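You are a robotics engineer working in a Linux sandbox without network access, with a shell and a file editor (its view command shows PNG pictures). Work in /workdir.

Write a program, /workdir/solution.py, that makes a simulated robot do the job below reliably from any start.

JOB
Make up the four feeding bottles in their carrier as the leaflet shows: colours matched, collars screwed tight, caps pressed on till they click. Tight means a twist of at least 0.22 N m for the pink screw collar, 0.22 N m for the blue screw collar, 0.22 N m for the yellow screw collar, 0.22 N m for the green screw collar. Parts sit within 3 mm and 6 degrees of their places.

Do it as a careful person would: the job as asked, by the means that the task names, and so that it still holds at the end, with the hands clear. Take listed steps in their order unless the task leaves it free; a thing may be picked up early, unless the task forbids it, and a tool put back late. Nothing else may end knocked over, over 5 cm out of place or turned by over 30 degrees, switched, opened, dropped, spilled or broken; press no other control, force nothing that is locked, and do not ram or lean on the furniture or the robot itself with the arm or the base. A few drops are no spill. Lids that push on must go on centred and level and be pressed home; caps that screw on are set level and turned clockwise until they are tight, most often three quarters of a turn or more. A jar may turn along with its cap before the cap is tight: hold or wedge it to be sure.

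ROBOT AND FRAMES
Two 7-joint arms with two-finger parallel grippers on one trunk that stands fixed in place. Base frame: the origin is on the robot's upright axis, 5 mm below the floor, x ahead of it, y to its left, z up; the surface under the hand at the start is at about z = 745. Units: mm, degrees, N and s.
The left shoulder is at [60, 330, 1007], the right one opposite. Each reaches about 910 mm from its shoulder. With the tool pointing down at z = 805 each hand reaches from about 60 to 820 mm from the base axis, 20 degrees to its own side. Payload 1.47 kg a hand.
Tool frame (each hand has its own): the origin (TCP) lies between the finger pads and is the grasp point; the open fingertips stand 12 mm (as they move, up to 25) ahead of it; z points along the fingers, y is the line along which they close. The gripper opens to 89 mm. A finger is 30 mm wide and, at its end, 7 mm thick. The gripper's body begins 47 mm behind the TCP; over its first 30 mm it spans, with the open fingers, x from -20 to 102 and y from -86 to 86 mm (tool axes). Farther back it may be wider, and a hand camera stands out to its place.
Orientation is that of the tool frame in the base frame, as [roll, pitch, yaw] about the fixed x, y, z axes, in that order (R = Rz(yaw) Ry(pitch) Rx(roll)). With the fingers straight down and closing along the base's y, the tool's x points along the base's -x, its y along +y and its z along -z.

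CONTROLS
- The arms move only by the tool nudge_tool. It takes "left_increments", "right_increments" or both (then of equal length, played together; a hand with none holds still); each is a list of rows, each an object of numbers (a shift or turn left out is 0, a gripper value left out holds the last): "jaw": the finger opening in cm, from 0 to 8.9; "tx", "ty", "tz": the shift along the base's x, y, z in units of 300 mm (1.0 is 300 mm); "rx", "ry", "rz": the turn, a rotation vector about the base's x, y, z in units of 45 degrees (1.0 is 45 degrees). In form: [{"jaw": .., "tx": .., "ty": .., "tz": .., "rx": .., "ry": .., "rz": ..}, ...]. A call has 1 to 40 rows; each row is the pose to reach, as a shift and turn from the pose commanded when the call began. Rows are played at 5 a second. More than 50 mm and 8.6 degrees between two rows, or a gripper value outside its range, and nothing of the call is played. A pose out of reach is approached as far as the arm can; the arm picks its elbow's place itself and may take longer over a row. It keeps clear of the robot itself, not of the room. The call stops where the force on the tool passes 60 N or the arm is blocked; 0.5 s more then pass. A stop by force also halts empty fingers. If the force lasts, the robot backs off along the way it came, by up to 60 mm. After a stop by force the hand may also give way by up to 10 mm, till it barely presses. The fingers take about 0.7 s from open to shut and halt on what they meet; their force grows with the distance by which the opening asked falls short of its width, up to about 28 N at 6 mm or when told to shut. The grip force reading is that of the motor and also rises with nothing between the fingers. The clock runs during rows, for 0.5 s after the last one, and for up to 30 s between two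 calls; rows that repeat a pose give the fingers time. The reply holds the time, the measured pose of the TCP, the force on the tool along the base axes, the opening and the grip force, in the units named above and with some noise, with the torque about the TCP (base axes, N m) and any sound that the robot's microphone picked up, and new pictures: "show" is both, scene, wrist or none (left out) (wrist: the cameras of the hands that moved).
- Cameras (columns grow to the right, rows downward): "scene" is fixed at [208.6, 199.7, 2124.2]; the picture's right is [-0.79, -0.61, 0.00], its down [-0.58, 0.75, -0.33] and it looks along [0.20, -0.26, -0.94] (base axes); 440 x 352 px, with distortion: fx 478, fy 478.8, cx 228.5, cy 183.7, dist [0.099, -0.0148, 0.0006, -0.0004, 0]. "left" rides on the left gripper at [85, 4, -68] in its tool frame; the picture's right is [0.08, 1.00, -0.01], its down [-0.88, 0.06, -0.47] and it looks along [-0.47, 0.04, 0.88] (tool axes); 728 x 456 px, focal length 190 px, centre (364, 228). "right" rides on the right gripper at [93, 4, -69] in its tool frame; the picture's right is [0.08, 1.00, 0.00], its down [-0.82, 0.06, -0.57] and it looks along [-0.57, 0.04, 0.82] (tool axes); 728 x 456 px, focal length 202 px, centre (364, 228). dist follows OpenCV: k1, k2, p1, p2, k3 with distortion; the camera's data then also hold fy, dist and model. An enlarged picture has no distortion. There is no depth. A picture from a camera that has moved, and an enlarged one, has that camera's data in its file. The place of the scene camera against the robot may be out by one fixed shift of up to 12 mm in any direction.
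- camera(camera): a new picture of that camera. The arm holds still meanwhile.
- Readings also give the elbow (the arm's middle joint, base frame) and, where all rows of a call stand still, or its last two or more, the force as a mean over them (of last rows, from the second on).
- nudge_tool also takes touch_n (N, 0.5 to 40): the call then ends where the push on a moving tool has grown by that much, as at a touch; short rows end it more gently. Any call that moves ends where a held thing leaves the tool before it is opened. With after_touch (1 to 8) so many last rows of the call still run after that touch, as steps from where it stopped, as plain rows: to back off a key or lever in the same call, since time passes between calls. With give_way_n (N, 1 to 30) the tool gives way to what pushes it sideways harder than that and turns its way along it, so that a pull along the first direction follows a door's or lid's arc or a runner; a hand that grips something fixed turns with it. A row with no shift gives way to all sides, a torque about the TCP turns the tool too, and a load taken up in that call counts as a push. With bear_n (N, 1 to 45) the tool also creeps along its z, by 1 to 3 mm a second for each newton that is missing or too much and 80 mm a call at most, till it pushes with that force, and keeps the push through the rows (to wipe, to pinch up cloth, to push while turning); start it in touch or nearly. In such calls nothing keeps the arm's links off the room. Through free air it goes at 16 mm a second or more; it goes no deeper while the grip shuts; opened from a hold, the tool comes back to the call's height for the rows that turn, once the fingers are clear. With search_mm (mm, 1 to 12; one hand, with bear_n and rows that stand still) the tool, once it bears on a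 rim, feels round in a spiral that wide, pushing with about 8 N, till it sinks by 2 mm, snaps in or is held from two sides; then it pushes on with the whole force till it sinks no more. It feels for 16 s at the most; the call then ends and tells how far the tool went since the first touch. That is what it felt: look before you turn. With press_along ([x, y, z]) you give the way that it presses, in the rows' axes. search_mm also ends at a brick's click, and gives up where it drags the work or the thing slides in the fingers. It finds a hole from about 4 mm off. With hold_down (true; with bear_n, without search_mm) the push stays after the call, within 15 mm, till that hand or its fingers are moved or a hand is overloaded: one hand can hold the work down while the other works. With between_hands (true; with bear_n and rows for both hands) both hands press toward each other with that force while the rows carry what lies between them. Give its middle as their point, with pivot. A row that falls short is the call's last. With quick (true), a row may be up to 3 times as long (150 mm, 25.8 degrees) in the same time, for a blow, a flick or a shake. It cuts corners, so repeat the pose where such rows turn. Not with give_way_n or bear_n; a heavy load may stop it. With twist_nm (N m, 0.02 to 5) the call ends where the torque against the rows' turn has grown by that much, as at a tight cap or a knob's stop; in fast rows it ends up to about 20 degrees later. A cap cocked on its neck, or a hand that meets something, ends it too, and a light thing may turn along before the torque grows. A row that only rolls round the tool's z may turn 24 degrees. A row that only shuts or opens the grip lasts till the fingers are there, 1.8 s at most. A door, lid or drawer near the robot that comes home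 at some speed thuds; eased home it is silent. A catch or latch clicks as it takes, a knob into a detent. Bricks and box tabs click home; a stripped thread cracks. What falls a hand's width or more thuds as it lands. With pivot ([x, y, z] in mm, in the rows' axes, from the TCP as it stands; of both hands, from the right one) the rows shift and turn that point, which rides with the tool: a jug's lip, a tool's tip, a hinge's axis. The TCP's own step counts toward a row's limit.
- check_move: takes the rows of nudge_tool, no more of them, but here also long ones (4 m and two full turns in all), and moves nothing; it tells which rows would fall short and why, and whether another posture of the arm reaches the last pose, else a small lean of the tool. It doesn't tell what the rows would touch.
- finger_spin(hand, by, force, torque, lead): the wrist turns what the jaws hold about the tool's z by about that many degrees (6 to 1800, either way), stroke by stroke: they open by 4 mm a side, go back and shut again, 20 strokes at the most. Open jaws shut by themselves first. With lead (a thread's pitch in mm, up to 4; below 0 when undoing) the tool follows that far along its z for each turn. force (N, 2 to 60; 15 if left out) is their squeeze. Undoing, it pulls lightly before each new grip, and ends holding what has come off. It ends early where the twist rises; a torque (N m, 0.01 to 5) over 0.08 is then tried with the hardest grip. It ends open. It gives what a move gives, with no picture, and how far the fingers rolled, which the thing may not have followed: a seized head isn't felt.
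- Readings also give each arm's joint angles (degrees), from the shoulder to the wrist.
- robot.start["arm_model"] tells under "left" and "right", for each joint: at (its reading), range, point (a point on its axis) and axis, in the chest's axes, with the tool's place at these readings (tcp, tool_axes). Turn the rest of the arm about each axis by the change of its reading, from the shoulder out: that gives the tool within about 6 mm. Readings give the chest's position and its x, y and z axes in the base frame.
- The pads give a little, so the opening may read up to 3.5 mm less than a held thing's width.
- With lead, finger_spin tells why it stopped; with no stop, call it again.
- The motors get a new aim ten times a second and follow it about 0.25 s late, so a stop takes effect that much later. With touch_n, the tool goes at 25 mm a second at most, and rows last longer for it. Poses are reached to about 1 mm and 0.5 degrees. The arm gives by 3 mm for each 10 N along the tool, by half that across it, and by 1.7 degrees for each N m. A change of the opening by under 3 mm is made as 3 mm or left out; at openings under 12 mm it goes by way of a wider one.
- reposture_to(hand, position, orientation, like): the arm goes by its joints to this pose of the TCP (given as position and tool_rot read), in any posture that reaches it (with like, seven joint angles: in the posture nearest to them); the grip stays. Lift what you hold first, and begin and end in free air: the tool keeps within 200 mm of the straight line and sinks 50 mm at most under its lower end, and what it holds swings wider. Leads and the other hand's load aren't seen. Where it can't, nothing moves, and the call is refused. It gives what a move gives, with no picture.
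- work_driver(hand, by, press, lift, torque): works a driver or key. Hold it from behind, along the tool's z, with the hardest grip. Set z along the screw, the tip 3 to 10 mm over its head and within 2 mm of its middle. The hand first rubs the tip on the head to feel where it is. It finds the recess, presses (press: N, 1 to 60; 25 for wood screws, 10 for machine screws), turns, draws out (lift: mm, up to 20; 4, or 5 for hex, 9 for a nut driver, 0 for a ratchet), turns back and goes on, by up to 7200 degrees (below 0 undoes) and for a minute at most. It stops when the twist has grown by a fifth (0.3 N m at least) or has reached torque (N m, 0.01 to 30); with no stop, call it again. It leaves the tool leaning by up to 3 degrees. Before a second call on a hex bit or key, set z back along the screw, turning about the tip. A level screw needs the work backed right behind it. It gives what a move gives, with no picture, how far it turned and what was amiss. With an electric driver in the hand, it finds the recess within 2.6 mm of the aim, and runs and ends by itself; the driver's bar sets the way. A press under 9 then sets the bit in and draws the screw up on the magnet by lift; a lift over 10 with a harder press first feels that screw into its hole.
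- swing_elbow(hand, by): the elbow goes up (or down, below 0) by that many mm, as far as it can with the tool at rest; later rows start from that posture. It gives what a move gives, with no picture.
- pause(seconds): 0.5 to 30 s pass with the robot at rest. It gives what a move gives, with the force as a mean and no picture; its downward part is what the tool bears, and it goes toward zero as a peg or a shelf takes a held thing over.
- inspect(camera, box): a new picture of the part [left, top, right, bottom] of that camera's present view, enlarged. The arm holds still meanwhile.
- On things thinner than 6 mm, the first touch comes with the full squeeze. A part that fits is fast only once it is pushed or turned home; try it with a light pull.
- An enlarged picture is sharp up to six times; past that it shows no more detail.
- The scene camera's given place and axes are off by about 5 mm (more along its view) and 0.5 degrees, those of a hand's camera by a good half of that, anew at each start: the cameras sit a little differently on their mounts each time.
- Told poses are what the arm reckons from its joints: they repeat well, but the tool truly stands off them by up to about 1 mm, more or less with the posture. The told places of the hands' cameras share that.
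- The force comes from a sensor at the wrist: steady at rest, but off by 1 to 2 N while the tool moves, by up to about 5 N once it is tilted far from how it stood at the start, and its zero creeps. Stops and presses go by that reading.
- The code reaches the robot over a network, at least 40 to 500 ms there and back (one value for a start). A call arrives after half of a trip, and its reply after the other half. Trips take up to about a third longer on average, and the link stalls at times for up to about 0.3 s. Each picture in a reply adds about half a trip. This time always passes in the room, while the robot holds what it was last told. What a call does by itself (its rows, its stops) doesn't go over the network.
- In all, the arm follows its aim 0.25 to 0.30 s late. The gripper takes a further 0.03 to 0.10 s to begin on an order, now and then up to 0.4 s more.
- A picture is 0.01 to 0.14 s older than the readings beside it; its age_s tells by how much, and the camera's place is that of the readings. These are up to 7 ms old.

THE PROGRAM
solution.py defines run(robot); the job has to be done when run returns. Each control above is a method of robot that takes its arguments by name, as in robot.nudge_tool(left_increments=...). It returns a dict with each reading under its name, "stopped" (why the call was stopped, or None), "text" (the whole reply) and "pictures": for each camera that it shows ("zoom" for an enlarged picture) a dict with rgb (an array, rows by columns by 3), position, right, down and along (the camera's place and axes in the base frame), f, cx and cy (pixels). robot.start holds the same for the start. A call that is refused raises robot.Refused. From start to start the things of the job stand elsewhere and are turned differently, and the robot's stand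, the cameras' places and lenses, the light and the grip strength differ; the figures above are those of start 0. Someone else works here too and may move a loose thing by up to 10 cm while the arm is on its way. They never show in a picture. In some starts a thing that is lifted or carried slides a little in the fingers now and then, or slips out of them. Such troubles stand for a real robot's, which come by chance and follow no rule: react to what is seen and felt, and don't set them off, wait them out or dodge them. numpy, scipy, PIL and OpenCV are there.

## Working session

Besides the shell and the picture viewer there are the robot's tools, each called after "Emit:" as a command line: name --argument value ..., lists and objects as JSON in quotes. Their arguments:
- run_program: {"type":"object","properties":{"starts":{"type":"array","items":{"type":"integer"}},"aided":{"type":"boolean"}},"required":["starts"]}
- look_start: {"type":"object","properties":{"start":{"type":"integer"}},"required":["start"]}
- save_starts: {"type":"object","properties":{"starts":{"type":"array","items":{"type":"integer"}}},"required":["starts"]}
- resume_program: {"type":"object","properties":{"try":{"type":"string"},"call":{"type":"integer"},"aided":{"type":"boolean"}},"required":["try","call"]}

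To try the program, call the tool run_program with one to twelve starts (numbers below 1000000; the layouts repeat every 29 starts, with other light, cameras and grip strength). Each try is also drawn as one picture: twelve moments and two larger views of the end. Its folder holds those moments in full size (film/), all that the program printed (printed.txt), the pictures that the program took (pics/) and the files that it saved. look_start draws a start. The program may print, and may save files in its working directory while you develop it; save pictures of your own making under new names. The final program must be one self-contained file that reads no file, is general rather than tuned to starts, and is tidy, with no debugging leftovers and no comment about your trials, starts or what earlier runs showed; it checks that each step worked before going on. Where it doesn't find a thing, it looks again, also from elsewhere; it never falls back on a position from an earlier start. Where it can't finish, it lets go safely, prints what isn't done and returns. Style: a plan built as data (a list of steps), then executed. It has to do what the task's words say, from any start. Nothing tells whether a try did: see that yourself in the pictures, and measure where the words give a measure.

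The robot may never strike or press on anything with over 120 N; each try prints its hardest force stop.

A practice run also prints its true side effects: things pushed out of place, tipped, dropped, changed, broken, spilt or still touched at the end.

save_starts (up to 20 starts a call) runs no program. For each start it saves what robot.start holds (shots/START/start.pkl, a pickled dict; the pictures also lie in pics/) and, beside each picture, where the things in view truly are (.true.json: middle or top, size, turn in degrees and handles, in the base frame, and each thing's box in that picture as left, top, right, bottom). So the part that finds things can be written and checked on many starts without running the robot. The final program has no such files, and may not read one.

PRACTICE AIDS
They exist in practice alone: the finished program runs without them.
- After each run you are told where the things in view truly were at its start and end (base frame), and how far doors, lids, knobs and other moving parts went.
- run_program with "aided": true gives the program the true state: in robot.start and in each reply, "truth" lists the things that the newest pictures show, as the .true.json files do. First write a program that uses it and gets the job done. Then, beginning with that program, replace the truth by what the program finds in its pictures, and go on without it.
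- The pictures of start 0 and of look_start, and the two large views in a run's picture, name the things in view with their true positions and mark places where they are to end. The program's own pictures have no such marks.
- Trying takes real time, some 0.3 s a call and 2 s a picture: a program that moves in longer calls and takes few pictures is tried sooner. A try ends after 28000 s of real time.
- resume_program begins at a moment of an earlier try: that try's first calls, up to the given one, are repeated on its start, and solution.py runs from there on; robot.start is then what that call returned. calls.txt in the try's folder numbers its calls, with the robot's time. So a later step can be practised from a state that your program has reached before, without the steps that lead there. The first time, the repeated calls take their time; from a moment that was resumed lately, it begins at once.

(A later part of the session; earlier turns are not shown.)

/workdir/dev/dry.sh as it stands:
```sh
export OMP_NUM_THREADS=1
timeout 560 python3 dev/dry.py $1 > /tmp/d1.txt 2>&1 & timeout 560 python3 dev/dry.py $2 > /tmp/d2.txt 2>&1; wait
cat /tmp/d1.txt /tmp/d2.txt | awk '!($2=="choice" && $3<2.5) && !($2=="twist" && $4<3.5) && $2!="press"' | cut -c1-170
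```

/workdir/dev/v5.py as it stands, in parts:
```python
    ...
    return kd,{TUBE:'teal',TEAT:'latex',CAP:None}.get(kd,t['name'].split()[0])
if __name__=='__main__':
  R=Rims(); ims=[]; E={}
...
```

```bash
cd /workdir && sed -n '331,$p' dev/src/g_job.py; cat dev/hooks.py dev/build.py dev/load.py dev/ed.py
```

```text
            seen = plainer(*(refit(views, seat, *spread, cover) for spread in (((1.5, 1.5, 1), 1), ((4, 4, 5), 8))))
            log("top", seat.kind.name, colour, seen.middle - seat.middle, "tilt %.1f" % seen.tilt)  #dev
            shown = shows(views, seen)
            if shown and sits(seen, seat):
                if length(shift := (seen.middle - seat.middle) * [1, 1, 0]) > 2:
                    scene.stacks[colour] = [part.moved(shift) for part in scene.stacks[colour]]
                return seen
        scene.stacks[colour].pop()
        if not shown:
            raise Trouble(f"the {seat.kind.name} is not in its place in the {colour} pocket")
        scene.loose.append(seen)
        raise Rethink(f"the {seat.kind.name} in the {colour} pocket sits askew")

    def put_back(self, hand):
        """Set the part in a hand down on a free spot of a tray, upright if the grip allows."""
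        scene, kind = self.scene, hand.held.part.kind
        spots = grid(np.arange(*CHART[0], 15), np.arange(*CHART[1], 15), [0])
        spots = spots[scene.on_tray(spots, -40)]
        spots[:, 2] = scene.floor(spots)
        room = np.minimum(scene.obstacles().query(spots + Z * 25)[0], 60)
        costs = length(spots - hand.chain.points[0] - X * 450) / 20 - room + [10 * self.whim() for _ in spots]
        spots = spots[np.argsort(costs)[:6]]
        leans = [*product((0, *kind.tilts)[kind is TUBE:], (180, 90, 270, 0)), *product([hand.load.tilt], range(0, 360, 45))]
        for (tilt, heading), spot in product(leans, spots):
            axis = leaning(tilt, heading)
            foot = spot + (Z * rest_height(kind, tilt) - axis * [1, 1, 0] * height(kind) / 2) * scene.size
            part = replace(hand.load, foot=foot, axis=axis)
            for stance in self.stances(hand, part, [hand.held])[:1]:
                self.park(self.other(hand))
                self.travel(hand, stance.p + Z * 130, stance.R, stance.q)
                hand.feel(stance.p - Z * 3, stance.R)
                hand.let_go()
                scene.loose.append(part)
                return self.lift(hand, 70)
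        raise Trouble(f"there is no room to set the {kind.name} down")

    def add(self, kind):
        """Take one part of a kind and set it in a pocket that lacks it."""
        part, stance, colour = self.choose(kind, self.lacking(kind))
        self.pick(part, stance)
        hand = stance.hand
        if not self.placings(hand, [hand.held], kind, colour):
            hand = self.hand_over(hand, colour)
        self.place(hand, colour)

    # ---- screwing

    def plan_twist(self, colour):
        """A stance that holds a bottle from the side, and the other hand's stances along a stroke on its collar."""
        bottle, collar = self.scene.seat(BOTTLE, colour), self.scene.seat(COLLAR, colour).moved(-Z * 4)
        stack, options = [self.scene.seat(kind, colour) for kind in (BOTTLE, TUBE, TEAT, COLLAR)], []
        for holder, turner in permutations(self.hands):
            holds = self.stances(holder, bottle, grips(bottle, HOLDING_BANDS, (72, 80, 87)), stack)[:16]
            turns = self.stances(turner, collar, grips(collar, BANDS[COLLAR][:1], TILTS[:7] + (40,)), stack) if holds else []
            balls = np.array([stance.balls() for stance in turns])
            for hold in holds if turns else ():
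                apart = np.minimum(*(gap_between(balls + [0, 0, rise, 0], hold.balls()) for rise in (0, 30)))
                free = {(stance.grip, stance.spin): stance for stance, gap in zip(turns, apart) if gap > 7}
                for stance in free.values():
                    stroke = [stance]
                    while len(stroke) < 12 and (after := free.get((stance.grip, (stroke[-1].spin - 10) % 360))):
                        if np.abs(after.q - stroke[-1].q).max() > 0.6:
                            break
                        stroke.append(after)
                        cost = hold.cost + 2 * stance.grip.cost + max(s.cost for s in stroke) + 10 / (len(stroke) - 1)
                        options.append((cost, hold, list(stroke)))
        return min([option for option in options if len(option[2]) > 3], key=lambda option: option[0], default=None)

    def screw(self, colour):
        """Hold a bottle with one hand and screw its collar tight with the other."""
        plan, scene = self.plan_twist(colour), self.scene
        if not plan:
            raise Trouble(f"the hands cannot both get at the {colour} bottle")
        _, hold, stroke = plan
        holder, middle = hold.hand, stroke[len(stroke) // 2]
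        turner, grip = middle.hand, middle.grip
        log("twist", colour, plan[0], holder.side, hold.R[:, 2], hold.p, np.degrees(hold.q), "turner tilt", angle(grip.part.axis, -Z), len(stroke))  #dev
        self.park(turner)
        self.travel(holder, hold.p + Z * 125, hold.R, hold.q, jaw=hold.grip.width + SPARE + 2)
        if self.lower(holder, hold.p, hold.R, gently=0, touch=6) > 3:
            raise Trouble(f"the hand met something beside the {colour} bottle")
        holder.shut_on(hold.grip, loaded=True)
        collar = scene.stacks[colour][-1]
        self.hover(middle, collar.at(height(COLLAR)), jaw=grip.width + SPARE, slant=15)
        view = self.look(turner, collar.middle, 50)
        collar = plainer(*(refit([view], collar, *spread, scene.stacks[colour][:-1]) for spread in (((2, 2, 1), 1), ((3, 3, 4), 6))))
        if not shows([view], collar):
            raise Trouble(f"the {colour} collar is not seen on its bottle")
        collar = replace(collar, foot=collar.middle - Z * length(collar.middle - collar.foot), axis=Z)
        if self.lower(turner, *grip.pose(collar, middle.R[:, 1]), gently=0) > 2.5:
            raise Trouble(f"the fingers met something beside the {colour} collar")
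        twist = self.wind(holder, stroke, collar)
        scene.stacks[colour][-1] = scene.seat(COLLAR, colour).moved(Z * (TIGHT_SEAT - SEATS[COLLAR]) * scene.size)
        self.lift(turner, 45)
        holder.set_jaw(hold.grip.width + SPARE + 2)
        proud = self.check_top(middle, colour).foot[2] - scene.stacks[colour][-1].foot[2]
        log("screwed", colour, "twist %.2f" % twist)  #dev
        self.park(turner)
        self.lift(holder, 125)
        if twist < TIGHT or proud > 3.5:
            raise Trouble(f"the {colour} collar does not screw down tight")
        self.fast[COLLAR].append(colour)

    @staticmethod
    def wind(holder, stroke, collar):
        """Turn a collar clockwise, stroke by stroke, until it is firm; returns the twist that the holder felt."""
        turner, grip, sweep = stroke[0].hand, stroke[0].grip, 10 * (len(stroke) - 1)

        def pose(done):
            return grip.pose(collar.moved(-Z * LEAD * (wound + done) / 360), turn(Z, -done) @ stroke[0].R[:, 1])

        def felt():
            """The twists about the collar's axis that the two hands feel."""
            holder.note(turner.reply)
            return np.array([sign * (hand.torque + np.cross(hand.p - collar.foot, hand.force) / 1000)[2]
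                             for hand, sign in ((turner, 1), (holder, -1))])

        def finished():
            return max(twists) >= FIRM or sum(np.greater(twists, TIGHT)) > 12 or sum(np.greater(twists, 0.1)) > 50

        wound, done, twists = 0.0, sweep / 2, [0.0]
        while wound < 1100 and not finished():
            turner.play(paced([turner.aim] + [pose(a) for a in np.linspace(done, 0, 12)], 20))
            slack, done = felt(), 0.0
            turner.shut_on(grip, loaded=True)
            while done < sweep - 2 and not finished():
                if twists[-1] < 0.1:
                    free = turner.play([pose(a) for a in np.arange(sweep, done, -4)[::-1]], loaded=True, twist_nm=0.1)
                    done = angle(turner.R[:, 1], stroke[0].R[:, 1])
                    if free:
                        break
                done += 2
                turner.play([pose(done)], loaded=True)
                twists.append((felt() - slack).min())
                log("   snug %.0f twist %.2f %.2f" % (wound + done, *(felt() - slack)), turner.force)  #dev
            log("   stroke %.0f twist %.2f %.2f" % (wound + done, *(felt() - slack)), turner.force, turner.opening)  #dev
            turner.set_jaw(grip.width + 8, loaded=True)
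            wound += done
        return max(twists)

    # ---- capping

    def press(self, colour):
        """Push a cap home with the fingertips."""
        cap = self.scene.stacks[colour][-1]
        stances = [replace(stance, cost=stance.cost + length(hand.p - cap.foot) / 500) for hand in self.hands
                   for stance in self.stances(hand, cap, pokes(cap, height(CAP)), self.scene.stacks[colour])]
        stance = self.best(stances, f"press the {colour} bottle's cap")
        hand = stance.hand
        self.park(self.other(hand))
        self.travel(hand, stance.p + Z * 25, stance.R, stance.q, jaw=stance.grip.width)
        slack, clicks = hand.force[2], hand.clicks
        left = hand.feel(stance.p - Z * 5, stance.R, gently=15) - 5
        log("press from %.1f" % left, hand.side, angle(stance.R[:, 2], -Z))  #dev
        if not -3.5 < left < 11:
            raise Trouble(f"the cap of the {colour} bottle is not felt where it should be")
        self.bear_down(hand, stance, slack, clicks)
        hand.play(paced([hand.aim, (stance.p + Z * 5, stance.R)], 8), loaded=True)
        self.lift(hand, 25)
        self.check_top(stance, colour)
        if hand.clicks == clicks:
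            raise Rethink(f"the cap of the {colour} bottle did not click")
        self.fast[CAP].append(colour)

    @staticmethod
    def bear_down(hand, stance, slack, clicks):
        """Push down till a click. The first steps show how the arm gives, and the full push makes up for that."""
        touched, drift = np.r_[stance.p[:2], hand.p[2]], np.zeros(3)
        for _ in range(10):
            off = (touched - hand.p) * [1, 1, 0]
            drift += 0.3 * off
            hand.play([(hand.aim[0] + 0.7 * off + drift - Z * 3.5, stance.R @ hand.R.T @ hand.aim[1])], loaded=True)
            push = hand.force[2] - slack
            log("   push", hand.p - stance.p, hand.force)  #dev
            if hand.clicks > clicks or hand.p[2] < stance.p[2] - 8:
                return
            if push > 18:
                touched[2], more = hand.p[2], 1.2 * PRESS / push
                spin = Rot.from_rotvec(more * Rot.from_matrix(hand.aim[1] @ hand.R.T).as_rotvec()).as_matrix()
                hand.go(touched + more * (hand.aim[0] - hand.p), spin @ stance.R, pace=2.5, loaded=True, touch_n=float(PRESS - push))
                log("   pushed", hand.p - stance.p, hand.reply["stopped"])  #dev
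                return

    # ---- the carrier

    def workable(self, carrier):
        """Whether both hands could get at every bottle, with the carrier at a place."""
        scene = self.scene
        self.scene = copy(scene)
        self.scene.move_carrier(carrier)
        self.scene.loose = [part for part in scene.loose if part.kind in (COLLAR, CAP)]
        self.scene.stacks = {c: [self.scene.seat(kind, c) for kind in (BOTTLE, TEAT, COLLAR)] for c in COLOURS}
        far_first = sorted(set(COLOURS) - set(self.fast[COLLAR]), key=lambda colour: -self.scene.ring(colour).foot[0])
        good = all((plan := self.plan_twist(colour)) and len(plan[2]) > 5 and plan[0] < 7 for colour in far_first)
        self.scene = scene
        return good

    def free_places(self):
        """Places that the carrier can be slid to in a straight line, with how far each is."""
        scene, start = self.scene, self.scene.carrier
        low = np.vstack([scene.fixtures(), *(part.cloud()[::5] for part in scene.loose)])
        low = low[(low[:, 2] < scene.table + 60) & (length(low - start.centre) < 330)]
        table = Delaunay(scene.fixtures()[::3, :2])
        sides, places = np.multiply(CARRIER, scene.size), []
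        for x, y, yaw in grid(np.arange(-160, 61, 10), np.arange(-100, 101, 10), np.arange(-24, 25, 6)):
            shift = np.array([x, y, 0])
            if table.find_simplex((start.centre + shift - X * 60)[:2]) >= 0 and not any(
                    within(low, start.centre + shift * k, start.yaw + yaw * k, sides + 14 * k).any() for k in (1, 0.75, 0.5, 0.25)):
                places.append((length(shift), replace(start, centre=start.centre + shift, yaw=start.yaw + yaw)))
        return places

    def carrier_is_positioned(self):
        unmoved = self.positioned and length(self.positioned.centre - self.scene.carrier.centre) < 15
        return unmoved or len(self.fast[COLLAR]) == 4

    def position_carrier(self):
        """Slide the carrier nearer, no farther than needed, if both hands could not get at every bottle."""
        def stretch(carrier):
            reach = max(length((ring.foot - hand.chain.points[0])[:2]) for ring in carrier.rings() for hand in self.hands)
            return abs(reach - 680) + abs((carrier.yaw + 45) % 90 - 45)

        places = self.free_places()
        goals = [min(near, key=stretch) for limit in (42, 70, 100, 170) if (near := [c for far, c in places if far <= limit])]
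        goal = next((goal for goal in [self.scene.carrier, *goals] if self.workable(goal)), self.scene.carrier)
        if goal is self.scene.carrier:
            self.positioned = goal
            return
        log("slide", self.scene.carrier, goal)  #dev
        moved, options = copy(self.scene), []
        moved.move_carrier(goal)
        for hand, colour in product(self.hands, COLOURS):
            ring = self.scene.ring(colour)
            for stance in self.stances(hand, ring, grips(ring), self.scene.stacks[colour])[:20]:
                p, R = stance.grip.pose(moved.ring(colour), turn(Z, goal.yaw - self.scene.carrier.yaw) @ stance.R[:, 1])
                options.append((stance.cost + stance.grip.cost, colour, stance, paced([(stance.p, stance.R), (p, R)], 10, 2)))
        bystanders = cKDTree(np.vstack([self.scene.fixtures(), *(part.cloud() for part in self.scene.loose)]))
        for _, colour, stance, path in sorted(options, key=lambda option: option[0]):
            hand, ring = stance.hand, self.scene.ring(colour)
            if gaps(bystanders, hand.balls(*map(np.array, zip(*path)), opening=stance.grip.width + SPARE)).min() > 6:
                self.park(self.other(hand))
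                self.hover(stance, ring.at(height(RING)), jaw=stance.grip.width + SPARE)
                self.sight_stack(self.look(hand, ring.middle, 70), colour)
                if self.lower(hand, *stance.grip.pose(self.scene.ring(colour), stance.R[:, 1])) > 3:
                    raise Trouble("the fingers met something beside the carrier's ring")
                hand.shut_on(stance.grip)
                slid = hand.play(path, touch_n=12)
                hand.set_jaw(stance.grip.width + SPARE)
                self.lift(hand, 60)
                if not slid:
                    raise Trouble("the carrier did not slide")
                self.scene = moved
                seen = goal.refit([self.view_carrier(hand, goal, 0, 200)], (4, 4, 0.1), 3, cover=moved.stacked())
                if seen.match < 0.45:
                    raise Trouble("the carrier is not where it was slid to")
                self.positioned = seen
                return moved.move_carrier(seen)
        raise Trouble("no hand can slide the carrier")

    # ---- steps and their retries

    def lacking(self, kind):
        """The pockets whose stacks have no part of a kind yet."""
        return [colour for colour, stack in self.scene.stacks.items() if len(stack) <= list(SEATS).index(kind)]

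    def add_fastened(self, kind, fasten):
        """Fasten a collar or cap that is on its seat, or else set the next one there."""
        loose = [colour for colour in COLOURS if colour not in self.lacking(kind) + self.fast[kind]]
        colour = min(loose, key=lambda colour: self.tries[kind, colour], default=None)
        if colour and (self.tries[kind, colour] < 2 or not self.lacking(kind)):
            self.tries[kind, colour] += 1
            fasten(self, colour)
        else:
            self.add(kind)

    def stand_clear(self):
        """Set down whatever is held, let go, and take both hands out of the way, the upper one first."""
        for hand in sorted(self.hands, key=lambda hand: (bool(hand.held), -hand.p[2])):
            if hand.held:
                self.put_back(hand)
            if hand.squeeze > 4:
                hand.set_jaw(hand.opening + SPARE + 2)
            if hand.p[2] < TABLE_GUESS + 200:
                self.lift(hand, 60)
            self.park(hand)

    def attempt(self, step):
        """Make one move toward a step's goal. After trouble, stand clear and look again first."""
        try:
            if self.troubles and not isinstance(self.troubles[-1], Rethink):
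                self.stand_clear()
                if self.oriented:
                    self.look_again()
                self.troubles[-1] = Rethink()
            else:
                mark(self, step, len(self.troubles))  #dev
                step.action(self, *step.arguments)
                self.troubles = []
        except (Trouble, self.hands[0].robot.Refused) as trouble:
            self.troubles.append(trouble)
            print(f"{step.title}: {trouble}")
            log("TROUBLE", step.title, trouble)  #dev

    def finish(self):
        for _ in range(3):
            try:
                return self.stand_clear()
            except (Trouble, self.hands[0].robot.Refused) as trouble:
                print(f"take the hands clear: {trouble}")

    def left_to_do(self):
        if not self.scene:
            return ["the carrier and the parts were not found"]
        lacks = {colour: [f"no {kind.name}" for kind in list(SEATS)[len(stack):]]
                 + ["not screwed tight"] * (colour not in self.fast[COLLAR]) + ["not clicked shut"] * (colour not in self.fast[CAP])
                 for colour, stack in self.scene.stacks.items()}
        return [f"the {colour} pocket ({', '.join(items)})" for colour, items in lacks.items() if items]


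@dataclass(frozen=True)
class Step:
    title: str
    done: object            # tells from a job whether the step's goal holds
    action: object          # a method of Job that brings the goal nearer
    arguments: tuple = ()


PLAN = [Step("unfold the arms", lambda job: job.unfolded, Job.unfold),
        Step("find the carrier and the parts", lambda job: job.oriented, Job.get_bearings),
        Step("have the carrier within reach", Job.carrier_is_positioned, Job.position_carrier),
        Step("stand the bottles in their pockets", lambda job: not job.lacking(BOTTLE), Job.add, (BOTTLE,)),
        Step("put in the vent tubes", lambda job: not job.lacking(TUBE), Job.add, (TUBE,)),
        Step("put on the teats", lambda job: not job.lacking(TEAT), Job.add, (TEAT,)),
        Step("screw on the collars", lambda job: len(job.fast[COLLAR]) == 4, Job.add_fastened, (COLLAR, Job.screw)),
        Step("press on the caps", lambda job: len(job.fast[CAP]) == 4, Job.add_fastened, (CAP, Job.press))]
MOST_MOVES, MOST_TROUBLES = 90, 6


def run(robot):
    job = Job(robot)
    for _ in range(MOST_MOVES):
        step = next((step for step in PLAN if not step.done(job)), None)
        if not step or len(job.troubles) >= MOST_TROUBLES:
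            break
        job.attempt(step)
    job.finish()
    print("\n".join(f"Not done: {item}" for item in job.left_to_do()) or "All four bottles are made up.")

import pickle as _pk, time as _time, os as _os
np.set_printoptions(precision=1,suppress=True,linewidth=250)
_S=dict(t=0,n=0,k=0,f=None,m=0)
def log(*a):
    if _S['f'] is None: _S['f']=open('log.txt','a') if not _os.path.exists('dev') else __import__('sys').stdout
    print('%6.1f'%_S['t'],*[('%.2f'%x if isinstance(x,(float,np.floating)) else x) for x in a],file=_S['f'],flush=True)
def told(hand,reply):
    _S['t']=reply['time_s']
    extra=[x for x in reply['text'].split('\n') if not x.startswith(('left_','right_','chest','time_s','truth','arm_model'))]
    extra=[x[:170] for x in extra if 'force on the tool changed' not in x and 'joints allow' not in x and 'stops so far' not in x and 'torque grew' not in x]
    if extra and _S['t']>0: log('   told',hand.side,extra)
def keep(views,part):
    if _os.path.exists('dev'): return
    v=views[-1]; im=np.uint8(v.rgb*(0.6+0.4*v.open[...,None]))[...,::-1].copy()
    t=Trace(v,part,[],0.6)
    for u,w in zip(t.pixels+0.5+0.5j,t.peaks.max(1) if len(t.peaks) else []): cv2.circle(im,(int(u.real),int(u.imag)),1,(0,0,255) if w>0.3 else (255,0,0),-1)
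    cv2.imwrite('k%04d_%s.jpg'%(_S['t'],part.kind.name),im,[1,70])
def mark(job,step,tries):
    log('STEP',_S['m'],step.title,tries,'cpu %.0f'%_time.process_time())
    if job.scene:
        sc=job.scene; P=lambda p:(p.kind.name,p.foot,p.axis,p.size,p.colour)
        _pk.dump(dict(carrier=(sc.carrier.centre,sc.carrier.yaw,sc.size),trays=sc.trays,leaflet=sc.leaflet,pockets=sc.pockets,loose=[P(p) for p in sc.loose],stacks={c:[P(p) for p in s] for c,s in sc.stacks.items()},lens=[(h.lens.error,h.lens.gain) for h in job.hands],tight=job.fast[COLLAR]),open('s%02d.pkl'%_S['m'],'wb'))
    _S['m']+=1
import glob,sys
src=''.join(open(f).read() for f in sorted(glob.glob('/workdir/dev/src/*.py')))
if 'final' in sys.argv: src=''.join(l for l in src.splitlines(True) if not l.rstrip().endswith('#dev'))
else:
    src+=open('/workdir/dev/hooks.py').read()
    for f in sys.argv[1:]: src+=open(f).read()
compile(src,'solution.py','exec')
open('/workdir/solution.py','w').write(src); print(len(src.splitlines()),'lines')
import glob,pickle,json,time,sys
exec(''.join(open(f).read() for f in sorted(glob.glob('/workdir/dev/src/*.py'))))
exec(open('/workdir/dev/hooks.py').read())
np.set_printoptions(precision=2,suppress=True,linewidth=200)
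KS=(0,1,5,7,8,14,16,17,18,19,23,28)
def truth(k):
    S={}
    for c in ('scene','left','right'):
        for t in json.load(open(f'/workdir/shots/{k}/pics/000_{c}.true.json'))['things']: S[tuple(t['centre'][:2])]=t
    return list(S.values())
def data(k):
    D=pickle.load(open(f'/workdir/runs/012_start{k}/data.pkl','rb')); L={h:Lens() for h in('left','right')}
    for d in D:
        if 'pic' in d:
            b=np.vstack([finger_balls(d['opening']),palm_balls(d['opening'],np.array([90,4,-68.]))])
            d['view']=View(d['pic'],L[d['hand']],carried(b,d['p'][None],d['R'][None])[0])
    return D,L
def draw(v,parts,cover=(),k=1):
    im=np.uint8(v.rgb*(0.6+0.4*v.open[...,None]))[...,::-1].copy()
    if k>1: im=cv2.resize(im,None,fx=k,fy=k,interpolation=cv2.INTER_CUBIC)
    for p in parts:
        t=Trace(v,p,[*cover,*[q for q in parts if q is not p]],0.6)
        for u,w in zip((t.pixels+0.5+0.5j)*k,t.peaks.max(1)):
            cv2.circle(im,(int(u.real),int(u.imag)),0 if k==1 else 1,(0,0,255) if w>0.3 else (255,0,0),-1)
    return im
def mont(ims,n,name='a',w=1600):
    ims=list(ims)
    while len(ims)%n: ims.append(ims[0]*0)
    M=np.vstack([np.hstack(ims[i:i+n]) for i in range(0,len(ims),n)])
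    if M.shape[1]>w: M=cv2.resize(M,None,fx=w/M.shape[1],fy=w/M.shape[1],interpolation=cv2.INTER_AREA)
    cv2.imwrite(f'/workdir/pics/{name}.png',M)
class Rims:
    def __init__(s): s.d={}
    def add(s,v,p,cover=(),win=1.3):
        t=Trace(v,p,cover,win); 
        if not len(t.peaks): return
        ac=(np.arange(t.peaks.shape[1])-t.peaks.shape[1]//2)*t.STEP
        d=ac[t.peaks.argmax(1)]/p.size; w=t.peaks.max(1); l=t.local.copy()
        t.local=l+0.1*unit(l*[1,1,0]); a=t.offsets(p)*10/p.size; t.local=l+0.1*Z; b=t.offsets(p)*10/p.size
        V=np.array(p.kind.profile+p.kind.clear,float); rz=np.c_[length(l[:,:2]),l[:,2]]
        for i in range(len(l)):
            j=length(V-rz[i]).argmin()
            key=('rim',*V[j]) if length(V[j]-rz[i])<0.01 else ('flank',round(rz[i,0]/3)*3,round(rz[i,1]/6)*6)
            s.d.setdefault((p.kind.name,)+key,[]).append((a[i],b[i],d[i],w[i]))
    def show(s):
        for k in sorted(s.d,key=lambda k:(k[0],k[3],k[2])):
            A=np.array(s.d[k]); g=A[A[:,3]>0.6]
            if len(A)<25: continue
            if len(g)<5: print(k[0],k[1],float(k[2]),float(k[3]),len(A),'unseen'); continue
            x=np.zeros(2)
            for _ in range(10):
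                w=1/(1+((g[:,2]-g[:,:2]@x)/0.3)**2); x=np.linalg.solve(g[:,:2].T*w@g[:,:2]+0.01*w.sum()*np.eye(2),g[:,:2].T*w@g[:,2])
            print(k[0],k[1],float(k[2]),float(k[3]),'n',len(A),'seen %.2f'%(len(g)/len(A)),'dr,dz',x,'mad %.2f'%np.median(abs(g[:,2]-g[:,:2]@x)))
def calibrated(k,touch=True):
    D,L=data(k); S=[d['view'] for d in D if d['kind']=='survey']; K=truth(k)[0]
    c0=Carrier(np.array([*K['centre'][:2],K['foot_top_z'][0]+3]),K['yaw']+1,K['size'][0]/180*0.99); C={}
    for h in L:
        z=[d['z'] for d in D if d['kind']=='touch' and d['hand']==h][0]+0.3
        C[h]=calibrate(L[h],[d['view'] for d in D if d['kind']=='carrier' and d['hand']==h],c0,z if touch else None)
    return D,L,C,K
def scene_of(k):
    D,L,C,K=calibrated(k); c=C['left']; S=[d['view'] for d in D if d['kind']=='survey']
    for h in L:
        v=[d['view'] for d in D if d['kind']=='carrier' and d['hand']==h][1]
        w=np.median(v.read(v.rgb,v.pixels(c.centre+Z*10+circle(15,3)*15)),0); L[h].gain=w.mean()/w
    sc=Scene(c); sc.find_fixtures(S); sc.name_pockets(S)
    return D,S,sc
class FakeRobot:
    class Refused(Exception): pass
    def __init__(s,k): s.start=pickle.load(open(f'/workdir/shots/{k%29}/start.pkl','rb'))
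KINDS={k.name:k for k in (BOTTLE,TUBE,TEAT,COLLAR,CAP,RING)}
def job_from(path,k):
    d=pickle.load(open(path,'rb')); j=Job(FakeRobot(k)); sc=j.scene=Scene(Carrier(*d['carrier'])); P=lambda t:Part(KINDS[t[0]],*t[1:])
    sc.trays,sc.leaflet,sc.pockets=d['trays'],d['leaflet'],d['pockets']; sc.loose=[P(t) for t in d['loose']]; sc.stacks={c:[P(t) for t in s] for c,s in d['stacks'].items()}
    for h,(e,g) in zip(j.hands,d['lens']): h.lens.error,h.lens.gain=e,g
    j.fast[COLLAR]=list(d['tight']); j.unfolded=j.oriented=True
    return j
def view_of(run,call,lens):
    f=f'/workdir/runs/{run}/pics/{call:03d}_zoom'; d=json.load(open(f+'.json')); d['rgb']=cv2.imread(f+'.png')[...,::-1]
    return View(d,lens)
def call_at(run,t):
    T=[float(l.split()[1]) for l in open(f'/workdir/runs/{run}/calls.txt') if 'inspect' in l]
    N=sorted(int(f.split('/')[-1].split('_')[0]) for f in glob.glob(f'/workdir/runs/{run}/pics/*_zoom.png'))
    return N[np.abs(np.array(T)-t-0.1).argmin()]
def sub(f,a,b,n=1):
    f=f if '/' in f else [x for x in __import__('glob').glob('/workdir/dev/src/*.py') if x.split('/')[-1].startswith(f)][0]
    s=open(f).read(); assert s.count(a)>=1,('missing',f,a); assert n==0 or s.count(a)==n,('many',f,a); open(f,'w').write(s.replace(a,b))
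def between(f,a,b,new):
    f=f if '/' in f else [x for x in __import__('glob').glob('/workdir/dev/src/*.py') if x.split('/')[-1].startswith(f)][0]
    s=open(f).read(); assert s.count(a)==1,(f,a,s.count(a)); i=s.index(a); j=s.index(b,i) if b else len(s); open(f,'w').write(s[:i]+new+s[j:])
```

```bash
cd /workdir && sed -i "s/^if __name__=='__main__':/if sys.argv[0].endswith('dry.py'):/" dev/dry.py && sed -i "s/^__name__='x'; exec/exec/" dev/dry2.py && python3 dev/build.py && export OMP_NUM_THREADS=1 && (timeout 560 python3 dev/dry2.py tube 30 > /tmp/a.txt 2>&1 & timeout 560 python3 dev/dry2.py teat 30 > /tmp/b.txt 2>&1; wait); cut -c1-250 /tmp/a.txt /tmp/b.txt
```

```text
1871 lines
tube
  ((75, True, ()), 7)
  ((75, True, ('H',)), 3)
  ((135, True, ('H',)), 10)
  ((180, True, ('H',)), 10)
1 scene 1 tilt 113 [677.33 243.67 760.28] [-0.44  0.81 -0.39] ['NO GRIP']
2 scene 5 tilt 113 [424.68 393.65 765.37] [-0.84  0.38 -0.39] ['NO GRIP']
5 scene 14 tilt 113 [ 657.38 -272.09  766.37] [ 0.73 -0.56 -0.39] ['NO GRIP']
<string>:938: UserWarning: Gimbal lock detected. Setting third angle to zero since it is not possible to uniquely determine all angles.
<string>:1359: UserWarning: Gimbal lock detected. Setting third angle to zero since it is not possible to uniquely determine all angles.
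teat
  ((113, False, ()), 3)
  ((113, True, ('H',)), 17)
  ((180, True, ('H',)), 10)
```

```bash
cd /workdir && export OMP_NUM_THREADS=1 && (timeout 570 python3 dev/dry2.py bottle 20 > /tmp/a.txt 2>&1 & (timeout 280 python3 dev/dry2.py collar 20 > /tmp/b.txt 2>&1; timeout 280 python3 dev/dry2.py cap 20 >> /tmp/b.txt 2>&1) ; wait); cut -c1-250 /tmp/a.txt /tmp/b.txt
```

```text
0 scene 0 tilt 90 [660.96 107.27 778.56] [-0.78 -0.62  0.  ] ['NO GRIP']
5 scene 14 tilt 90 [871.15 -80.89 776.73] [-0.4  -0.92  0.  ] ['NO GRIP']
bottle
  ((90, False, ()), 2)
  ((90, True, ()), 5)
  ((90, True, ('H',)), 3)
  ((180, True, ('H',)), 10)
<string>:938: UserWarning: Gimbal lock detected. Setting third angle to zero since it is not possible to uniquely determine all angles.
<string>:1359: UserWarning: Gimbal lock detected. Setting third angle to zero since it is not possible to uniquely determine all angles.
collar
  ((90, True, ()), 8)
  ((90, True, ('H',)), 2)
  ((180, True, ('H',)), 10)
0 scene 0 tilt 107 [ 586.28 -315.85  776.77] [ 0.95  0.1  -0.29] ['there is no clear spot to look from', 'there is no clear spot to look from', 'there is no clear spot to look from', 'there is no clear spot to look from']
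<string>:938: UserWarning: Gimbal lock detected. Setting third angle to zero since it is not possible to uniquely determine all angles.
<string>:1359: UserWarning: Gimbal lock detected. Setting third angle to zero since it is not possible to uniquely determine all angles.
cap
  ((107, False, ()), 1)
  ((107, True, ()), 8)
  ((107, True, ('the right hand did not g', 'the right hand did not g', 'the right hand did not g')), 1)
  ((180, True, ('H',)), 10)
```

```bash
cd /workdir && bash dev/dry.sh "8 19 1 23 0" "14 5 17 18 7"
```

```text
===== 8
 177.2 choice 6.75 [776.61 301.13 741.35] 72.42 left 58.00 8.07 0 0.36 pink
 194.0 handover [ 483.13   20.53 1028.51] [-0.19 -0.06 -0.98] [ 452.55  -37.43 1059.54] [ 0.32  0.69 -0.64] [32.99 15.49 -0.87 86.43  8.78 85.68 89.96] [ 33.01 -21.46  -2
left 0 sim 823 calls 300 pics 74 cpu 55
===== 19
left 0 sim 799 calls 295 pics 72 cpu 49
===== 1
  31.2 slide Carrier(centre=array([713.65, -65.8 , 741.7 ]), yaw=np.float64(-103.77823133712191), size=np.float64(1.05972248193806), match=0.0) Carrier(centre=array([673.
 438.8 twist pink 3.79 left [-0.   -0.98 -0.17] [723.88  -1.11 830.14] [   5.02   68.74    7.98   59.26   80.85   73.09 -126.28] turner tilt 22.00 6
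 510.1 twist blue 4.46 right [ 0.    0.98 -0.17] [ 720.86 -113.51  830.14] [  -6.01   66.17    7.94   63.79   74.82   81.24 -128.65] turner tilt 40.00 6
left 0 sim 838 calls 299 pics 74 cpu 47
===== 23
  30.0 slide Carrier(centre=array([706.84,  92.69, 746.05]), yaw=np.float64(24.49647443515054), size=np.float64(0.9914532836165497), match=0.0) Carrier(centre=array([666.
 418.6 twist green 3.72 right [ 0.    0.98 -0.17] [717.32  34.49 830.08] [   8.25   68.71    7.93   59.33   82.87   70.6  -126.37] turner tilt 32.00 8
 488.9 twist blue 4.12 left [-0.   -1.   -0.05] [707.   143.32 827.62] [ -10.22   68.02    8.42   65.43   77.3    87.8  -132.7 ] turner tilt 32.00 6
left 0 sim 807 calls 297 pics 74 cpu 49
===== 0
left 0 sim 810 calls 296 pics 72 cpu 51
===== 14
 155.4 choice 4.78 [851.17 477.59 827.82] 179.47 left 148.00 8.23 170 0.13 green
 166.8 handover [ 471.51   20.64 1034.77] [-0.18 -0.97 -0.18] [ 470.    -51.87 1056.76] [ 0.    0.94 -0.34] [  9.01   7.95   0.82 122.49  81.56  83.92  69.01] [ 10.22  -5
 206.0 choice 8.22 [ 715.87 -200.71  755.77] 74.22 right 90.00 20.89 50 1.21 yellow
 218.0 handover [ 451.48   29.7  1064.34] [ 0.91 -0.42 -0.  ] [ 484.72   31.56 1067.1 ] [-0.32 -0.69 -0.64] [ 72.49  14.7   -1.88 115.77 -85.94  94.02  -9.41] [ 13.96   9
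 461.9 twist pink 4.07 left [-0.17 -0.97 -0.17] [685.66 158.68 836.01] [ -10.61   68.18    8.04   58.92   65.48   93.53 -128.07] turner tilt 32.00 6
left 0 sim 851 calls 305 pics 76 cpu 58
===== 5
 173.6 choice 6.92 [754.28 481.66 809.41] 135.98 left 82.00 8.05 0 0.51 green
 190.4 handover [ 476.87    9.74 1053.73] [-0.34 -0.49 -0.8 ] [ 470.    -41.17 1071.82] [ 0.    0.77 -0.64] [22.11 12.18  0.02 93.15 35.81 84.96 97.  ] [ 18.37  -8.97  -0
left 0 sim 827 calls 301 pics 74 cpu 55
===== 17
 154.4 choice 4.21 [713.41 363.4  817.29] 157.35 left 180.00 7.98 150 0.20 blue
 165.6 handover [ 470.     17.69 1031.89] [ 0. -1. -0.] [ 470.    -53.16 1031.89] [ 0.  1. -0.] [  9.72   5.52   0.63 132.84  97.71  83.12   1.18] [  4.21   4.7    0.55 1
left 0 sim 834 calls 302 pics 74 cpu 55
===== 18
left 0 sim 805 calls 300 pics 72 cpu 54
===== 7
 180.2 choice 3.84 [ 642.1  -164.08  756.65] 81.67 left 58.00 43.57 20 0.90 green
left 0 sim 788 calls 292 pics 72 cpu 52
```

Emit:
run_program --starts '[34,52,57,32,33,35]'

```text
start 34: the program ran to its end; ended at 2570 s after 891 calls; force stops 0; side effects: none; picture: runs/020_start34/film.png
truly, at the start (base frame, mm): bottle carrier middle [493.0, 119.0, 766.0], turned -81.0 degrees; pink feeding bottle middle [627.0, -248.0, 808.0], turned 73.0 degrees; vent tube middle [687.0, 487.0, 782.0], turned 14.0 degrees; latex teat middle [457.0, 430.0, 771.0], turned 65.0 degrees; blue feeding bottle middle [629.0, -78.0, 808.0], turned 24.0 degrees; vent tube middle [538.0, 370.0, 791.0], turned -160.0 degrees; latex teat middle [380.0, 408.0, 771.0], turned 62.0 degrees; yellow feeding bottle middle [583.0, 328.0, 808.0], turned 28.0 degrees; vent tube middle [735.0, -172.0, 761.0], turned -174.0 degrees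; latex teat middle [496.0, -141.0, 771.0], turned 112.0 degrees; green feeding bottle middle [588.0, 521.0, 808.0], turned 45.0 degrees; vent tube middle [568.0, -201.0, 791.0], turned 91.0 degrees; latex teat middle [413.0, -181.0, 771.0], turned 70.0 degrees; pink screw collar middle [400.0, 481.0, 763.0], turned -149.0 degrees; teat cap middle [556.0, 453.0, 773.0], turned -171.0 degrees; blue screw collar middle [486.0, -46.0, 763.0], turned 6.0 degrees
truly, at the end (base frame, mm): bottle carrier middle [493.0, 119.0, 766.0], turned -81.0 degrees; pink feeding bottle middle [533.0, 173.0, 814.0], turned 123.0 degrees; vent tube middle [452.0, 64.0, 846.0], turned 167.0 degrees; latex teat middle [533.0, 174.0, 893.0], turned 7.0 degrees; blue feeding bottle middle [547.0, 79.0, 814.0], turned 44.0 degrees; vent tube middle [547.0, 79.0, 846.0], turned 170.0 degrees; latex teat middle [452.0, 64.0, 893.0], turned -123.0 degrees; yellow feeding bottle middle [438.0, 159.0, 814.0], turned 18.0 degrees; vent tube middle [533.0, 173.0, 846.0], turned 171.0 degrees; latex teat middle [547.0, 79.0, 893.0], turned 102.0 degrees; green feeding bottle middle [452.0, 65.0, 814.0], turned -8.0 degrees; vent tube middle [438.0, 159.0, 846.0], turned 131.0 degrees; latex teat middle [438.0, 159.0, 893.0], turned 50.0 degrees; pink screw collar middle [533.0, 173.0, 871.0], turned 70.0 degrees; teat cap middle [556.0, 453.0, 773.0], turned -171.0 degrees; blue screw collar middle [547.0, 79.0, 871.0], turned -35.0 degrees
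put on the teats: the teat is not seen in the fingers
put on the teats: the teat is not seen in the fingers
put on the teats: the teat is not seen in the fingers
put on the teats: the teat is not seen in the fingers
put on the teats: the teat is not seen in the fingers
put on the teats: the teat is not seen in the fingers
screw on the collars: row 1 steps farther than a row can; nothing moved
screw on the collars: row 1 steps farther than a row can; nothing moved
screw on the collars: the right hand was held up on its way
screw on the collars: the right hand was held up on its way
screw on the collars: row 1 steps farther than a row can; nothing moved
screw on the collars: the right hand was held up on its way
screw on the collars: row 1 steps farther than a row can; nothing moved
screw on the collars: the right hand was held up on its way
Not done: the pink pocket (no cap, not clicked shut)
Not done: the blue pocket (no cap, not clicked shut)
Not done: the green pocket (no cap, not screwed tight, not clicked shut)
Not done: the yellow pocket (no cap, not screwed tight, not clicked shut)

start 52: the program ran to its end; ended at 1433 s after 656 calls; force stops 0; side effects: none; picture: runs/020_start52/film.png
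truly, at the start (base frame, mm): bottle carrier middle [707.0, 93.0, 762.0], turned 24.0 degrees; pink feeding bottle middle [700.0, 526.0, 803.0], turned 50.0 degrees; vent tube middle [691.0, 420.0, 786.0], turned 105.0 degrees; latex teat middle [584.0, 400.0, 767.0], turned -55.0 degrees; blue feeding bottle middle [757.0, -82.0, 803.0], turned 153.0 degrees; vent tube middle [656.0, 379.0, 786.0], turned -81.0 degrees; latex teat middle [509.0, 369.0, 767.0], turned -141.0 degrees; yellow feeding bottle middle [819.0, -216.0, 803.0], turned 23.0 degrees; vent tube middle [795.0, -157.0, 786.0], turned 19.0 degrees; latex teat middle [679.0, -227.0, 767.0], turned -143.0 degrees; green feeding bottle middle [727.0, 361.0, 803.0], turned 94.0 degrees; vent tube middle [749.0, -216.0, 786.0], turned 137.0 degrees; latex teat middle [640.0, -268.0, 767.0], turned -166.0 degrees; pink screw collar middle [562.0, 485.0, 760.0], turned 20.0 degrees; teat cap middle [638.0, 455.0, 769.0], turned 88.0 degrees; blue screw collar middle [514.0, 431.0, 760.0], turned 49.0 degrees
truly, at the end (base frame, mm): bottle carrier middle [671.0, 81.0, 762.0], turned 9.0 degrees; pink feeding bottle middle [619.0, 119.0, 809.0], turned 9.0 degrees; vent tube middle [723.0, 43.0, 840.0], turned 64.0 degrees; latex teat middle [723.0, 44.0, 884.0], turned -116.0 degrees; blue feeding bottle middle [709.0, 133.0, 809.0], turned 161.0 degrees; vent tube middle [708.0, 133.0, 840.0], turned -117.0 degrees; latex teat middle [708.0, 133.0, 884.0], turned -92.0 degrees; yellow feeding bottle middle [633.0, 30.0, 809.0], turned 60.0 degrees; latex teat middle [633.0, 30.0, 884.0], turned -90.0 degrees; green feeding bottle middle [723.0, 43.0, 809.0], turned 94.0 degrees; vent tube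 middle [632.0, 30.0, 840.0], turned 158.0 degrees; latex teat middle [619.0, 119.0, 884.0], turned -110.0 degrees; pink screw collar middle [619.0, 119.0, 864.0], turned -137.0 degrees; teat cap middle [723.0, 43.0, 889.0], turned 58.0 degrees; blue screw collar middle [709.0, 133.0, 864.0], turned -119.0 degrees; teat cap middle [709.0, 133.0, 889.0], turned -118.0 degrees
All four bottles are made up.

start 57: the program ran to its end; ended at 1698 s after 630 calls; force stops 0; side effects: none; picture: runs/020_start57/film.png
truly, at the start (base frame, mm): bottle carrier middle [650.0, 79.0, 764.0], turned 64.0 degrees; pink feeding bottle middle [769.0, 391.0, 803.0], turned -112.0 degrees; vent tube middle [759.0, 308.0, 787.0], turned -101.0 degrees; latex teat middle [604.0, 356.0, 769.0], turned 36.0 degrees; blue feeding bottle middle [751.0, -304.0, 803.0], turned 102.0 degrees; vent tube middle [665.0, 317.0, 787.0], turned -1.0 degrees; latex teat middle [545.0, 336.0, 769.0], turned -92.0 degrees; yellow feeding bottle middle [694.0, 239.0, 803.0], turned -27.0 degrees; vent tube middle [830.0, -243.0, 760.0], turned 3.0 degrees; latex teat middle [642.0, -224.0, 769.0], turned 81.0 degrees; green feeding bottle middle [797.0, -186.0, 803.0], turned 176.0 degrees; vent tube middle [687.0, -279.0, 787.0], turned -139.0 degrees; latex teat middle [577.0, -282.0, 769.0], turned -127.0 degrees; pink screw collar middle [596.0, -191.0, 762.0], turned -166.0 degrees; teat cap middle [679.0, 376.0, 770.0], turned 85.0 degrees; blue screw collar middle [560.0, 424.0, 762.0], turned -13.0 degrees
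truly, at the end (base frame, mm): bottle carrier middle [650.0, 81.0, 764.0], turned 65.0 degrees; pink feeding bottle middle [593.0, 60.0, 808.0], turned -130.0 degrees; vent tube middle [670.0, 24.0, 837.0], turned -130.0 degrees; latex teat middle [707.0, 101.0, 879.0], turned 14.0 degrees; blue feeding bottle middle [630.0, 138.0, 808.0], turned 142.0 degrees; vent tube middle [707.0, 101.0, 837.0], turned -26.0 degrees; latex teat middle [670.0, 24.0, 879.0], turned -121.0 degrees; yellow feeding bottle middle [670.0, 23.0, 808.0], turned -36.0 degrees; vent tube middle [592.0, 60.0, 837.0], turned 57.0 degrees; latex teat middle [592.0, 60.0, 879.0], turned -170.0 degrees; green feeding bottle middle [707.0, 101.0, 808.0], turned -166.0 degrees; vent tube middle [630.0, 138.0, 837.0], turned -100.0 degrees; latex teat middle [630.0, 139.0, 879.0], turned -68.0 degrees; pink screw collar middle [593.0, 60.0, 860.0], turned -42.0 degrees; teat cap middle [707.0, 101.0, 883.0], turned 65.0 degrees; blue screw collar middle [630.0, 138.0, 860.0], turned 70.0 degrees
put in the vent tubes: the tube needs another grip
All four bottles are made up.

start 32: the program ran to its end; ended at 1629 s after 653 calls; force stops 0; side effects: none; picture: runs/020_start32/film.png
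truly, at the start (base frame, mm): bottle carrier middle [555.0, 88.0, 759.0], turned 70.0 degrees; pink feeding bottle middle [572.0, 320.0, 799.0], turned -135.0 degrees; vent tube middle [599.0, 386.0, 782.0], turned 156.0 degrees; latex teat middle [453.0, 414.0, 764.0], turned 112.0 degrees; blue feeding bottle middle [582.0, -287.0, 799.0], turned 28.0 degrees; vent tube middle [496.0, 350.0, 782.0], turned 23.0 degrees; latex teat middle [388.0, 378.0, 764.0], turned -91.0 degrees; yellow feeding bottle middle [582.0, -126.0, 799.0], turned -135.0 degrees; vent tube middle [676.0, -227.0, 755.0], turned 166.0 degrees; latex teat middle [458.0, -197.0, 764.0], turned 18.0 degrees; green feeding bottle middle [600.0, 460.0, 799.0], turned -51.0 degrees; vent tube middle [516.0, -243.0, 782.0], turned 57.0 degrees; latex teat middle [381.0, -233.0, 764.0], turned 98.0 degrees; pink screw collar middle [395.0, 454.0, 757.0], turned -146.0 degrees; teat cap middle [533.0, 435.0, 765.0], turned 161.0 degrees; blue screw collar middle [385.0, -150.0, 757.0], turned -23.0 degrees
truly, at the end (base frame, mm): bottle carrier middle [556.0, 87.0, 759.0], turned 71.0 degrees; pink feeding bottle middle [467.0, -129.0, 772.0], turned 151.0 degrees; vent tube middle [582.0, 29.0, 834.0], turned 115.0 degrees; latex teat middle [583.0, 29.0, 878.0], turned 79.0 degrees; blue feeding bottle middle [529.0, 142.0, 804.0], turned 67.0 degrees; vent tube middle [529.0, 142.0, 834.0], turned 3.0 degrees; latex teat middle [431.0, -193.0, 771.0], turned -28.0 degrees; yellow feeding bottle middle [583.0, 29.0, 804.0], turned -115.0 degrees; vent tube middle [613.0, 113.0, 834.0], turned 173.0 degrees; latex teat middle [613.0, 113.0, 878.0], turned 45.0 degrees; green feeding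 bottle middle [613.0, 113.0, 804.0], turned -71.0 degrees; vent tube middle [453.0, -155.0, 771.0], turned 152.0 degrees; latex teat middle [529.0, 143.0, 878.0], turned 87.0 degrees; pink screw collar middle [441.0, -176.0, 772.0], turned 152.0 degrees; teat cap middle [532.0, 436.0, 765.0], turned 161.0 degrees; blue screw collar middle [529.0, 142.0, 858.0], turned -134.0 degrees
screw on the collars: the hand met something beside the green bottle
screw on the collars: the hand met something beside the green bottle
screw on the collars: the hand met something beside the green bottle
screw on the collars: the hand met something beside the green bottle
screw on the collars: the hand met something beside the green bottle
screw on the collars: the hand met something beside the green bottle
screw on the collars: the hand met something beside the green bottle
screw on the collars: the hand met something beside the green bottle
Not done: the pink pocket (no cap, not clicked shut)
Not done: the blue pocket (no cap, not clicked shut)
Not done: the green pocket (no cap, not screwed tight, not clicked shut)
Not done: the yellow pocket (no cap, not clicked shut)

start 33: the program ran to its end; ended at 1618 s after 738 calls; force stops 0; side effects: none; picture: runs/020_start33/film.png
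truly, at the start (base frame, mm): bottle carrier middle [597.0, -51.0, 763.0], turned -69.0 degrees; pink feeding bottle middle [610.0, -277.0, 802.0], turned -100.0 degrees; vent tube middle [637.0, 254.0, 786.0], turned 12.0 degrees; latex teat middle [496.0, 265.0, 768.0], turned 120.0 degrees; blue feeding bottle middle [637.0, 319.0, 802.0], turned 52.0 degrees; vent tube middle [552.0, 199.0, 786.0], turned -79.0 degrees; latex teat middle [446.0, 224.0, 768.0], turned -71.0 degrees; yellow feeding bottle middle [610.0, 148.0, 802.0], turned 78.0 degrees; vent tube middle [708.0, -375.0, 759.0], turned 40.0 degrees; latex teat middle [481.0, -367.0, 768.0], turned 108.0 degrees; green feeding bottle middle [633.0, -413.0, 802.0], turned -80.0 degrees; vent tube middle [567.0, -382.0, 786.0], turned 35.0 degrees; latex teat middle [431.0, -405.0, 768.0], turned 146.0 degrees; pink screw collar middle [409.0, -305.0, 761.0], turned 35.0 degrees; teat cap middle [571.0, 298.0, 769.0], turned 38.0 degrees; blue screw collar middle [497.0, 331.0, 761.0], turned 68.0 degrees
truly, at the end (base frame, mm): bottle carrier middle [598.0, -50.0, 763.0], turned -69.0 degrees; pink feeding bottle middle [624.0, 7.0, 808.0], turned -61.0 degrees; vent tube middle [624.0, 6.0, 838.0], turned -8.0 degrees; latex teat middle [542.0, -25.0, 881.0], turned 123.0 degrees; blue feeding bottle middle [656.0, -75.0, 808.0], turned 50.0 degrees; vent tube middle [543.0, -24.0, 838.0], turned -106.0 degrees; latex teat middle [624.0, 6.0, 881.0], turned -90.0 degrees; yellow feeding bottle middle [542.0, -24.0, 808.0], turned 60.0 degrees; vent tube middle [574.0, -107.0, 838.0], turned -173.0 degrees; latex teat middle [574.0, -107.0, 881.0], turned 170.0 degrees; green feeding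 bottle middle [574.0, -107.0, 808.0], turned -50.0 degrees; vent tube middle [657.0, -75.0, 838.0], turned 41.0 degrees; latex teat middle [657.0, -75.0, 881.0], turned 154.0 degrees; pink screw collar middle [624.0, 7.0, 861.0], turned 173.0 degrees; teat cap middle [624.0, 7.0, 885.0], turned 8.0 degrees; blue screw collar middle [656.0, -75.0, 861.0], turned 44.0 degrees
screw on the collars: no collar was found that a hand can take
screw on the collars: no collar was found that a hand can take
screw on the collars: no collar was found that a hand can take
screw on the collars: no collar was found that a hand can take
All four bottles are made up.

start 35: the program ran to its end; ended at 1388 s after 593 calls; force stops 0; side effects: none; picture: runs/020_start35/film.png
truly, at the start (base frame, mm): bottle carrier middle [537.0, 56.0, 758.0], turned -85.0 degrees; pink feeding bottle middle [649.0, -120.0, 801.0], turned 176.0 degrees; vent tube middle [689.0, 281.0, 756.0], turned -122.0 degrees; latex teat middle [501.0, 319.0, 763.0], turned -12.0 degrees; blue feeding bottle middle [616.0, 426.0, 801.0], turned 2.0 degrees; vent tube middle [554.0, 295.0, 783.0], turned 93.0 degrees; latex teat middle [440.0, 248.0, 763.0], turned -150.0 degrees; yellow feeding bottle middle [670.0, -286.0, 801.0], turned 135.0 degrees; vent tube middle [738.0, -171.0, 754.0], turned 79.0 degrees; latex teat middle [524.0, -230.0, 763.0], turned 64.0 degrees; green feeding bottle middle [633.0, 233.0, 801.0], turned -175.0 degrees; vent tube middle [599.0, -265.0, 783.0], turned -109.0 degrees; latex teat middle [469.0, -272.0, 763.0], turned -177.0 degrees; pink screw collar middle [440.0, -212.0, 755.0], turned -71.0 degrees; teat cap middle [558.0, 374.0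, 765.0], turned 179.0 degrees; blue screw collar middle [433.0, 334.0, 755.0], turned -5.0 degrees
truly, at the end (base frame, mm): bottle carrier middle [537.0, 55.0, 758.0], turned -85.0 degrees; pink feeding bottle middle [582.0, 107.0, 808.0], turned -155.0 degrees; vent tube middle [486.0, 98.0, 840.0], turned -15.0 degrees; latex teat middle [590.0, 11.0, 888.0], turned -55.0 degrees; blue feeding bottle middle [590.0, 11.0, 808.0], turned -33.0 degrees; vent tube middle [493.0, 2.0, 840.0], turned 56.0 degrees; latex teat middle [581.0, 108.0, 888.0], turned -161.0 degrees; yellow feeding bottle middle [486.0, 98.0, 808.0], turned -175.0 degrees; vent tube middle [581.0, 108.0, 840.0], turned 113.0 degrees; latex teat middle [493.0, 1.0, 888.0], turned 72.0 degrees; green feeding bottle middle [493.0, 2.0, 808.0], turned 148.0 degrees; vent tube middle [590.0, 11.0, 840.0], turned -89.0 degrees; latex teat middle [486.0, 98.0, 888.0], turned -86.0 degrees; pink screw collar middle [582.0, 107.0, 866.0], turned 164.0 degrees; teat cap middle [590.0, 11.0, 892.0], turned 139.0 degrees; blue screw collar middle [590.0, 11.0, 866.0], turned -149.0 degrees
All four bottles are made up.
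```

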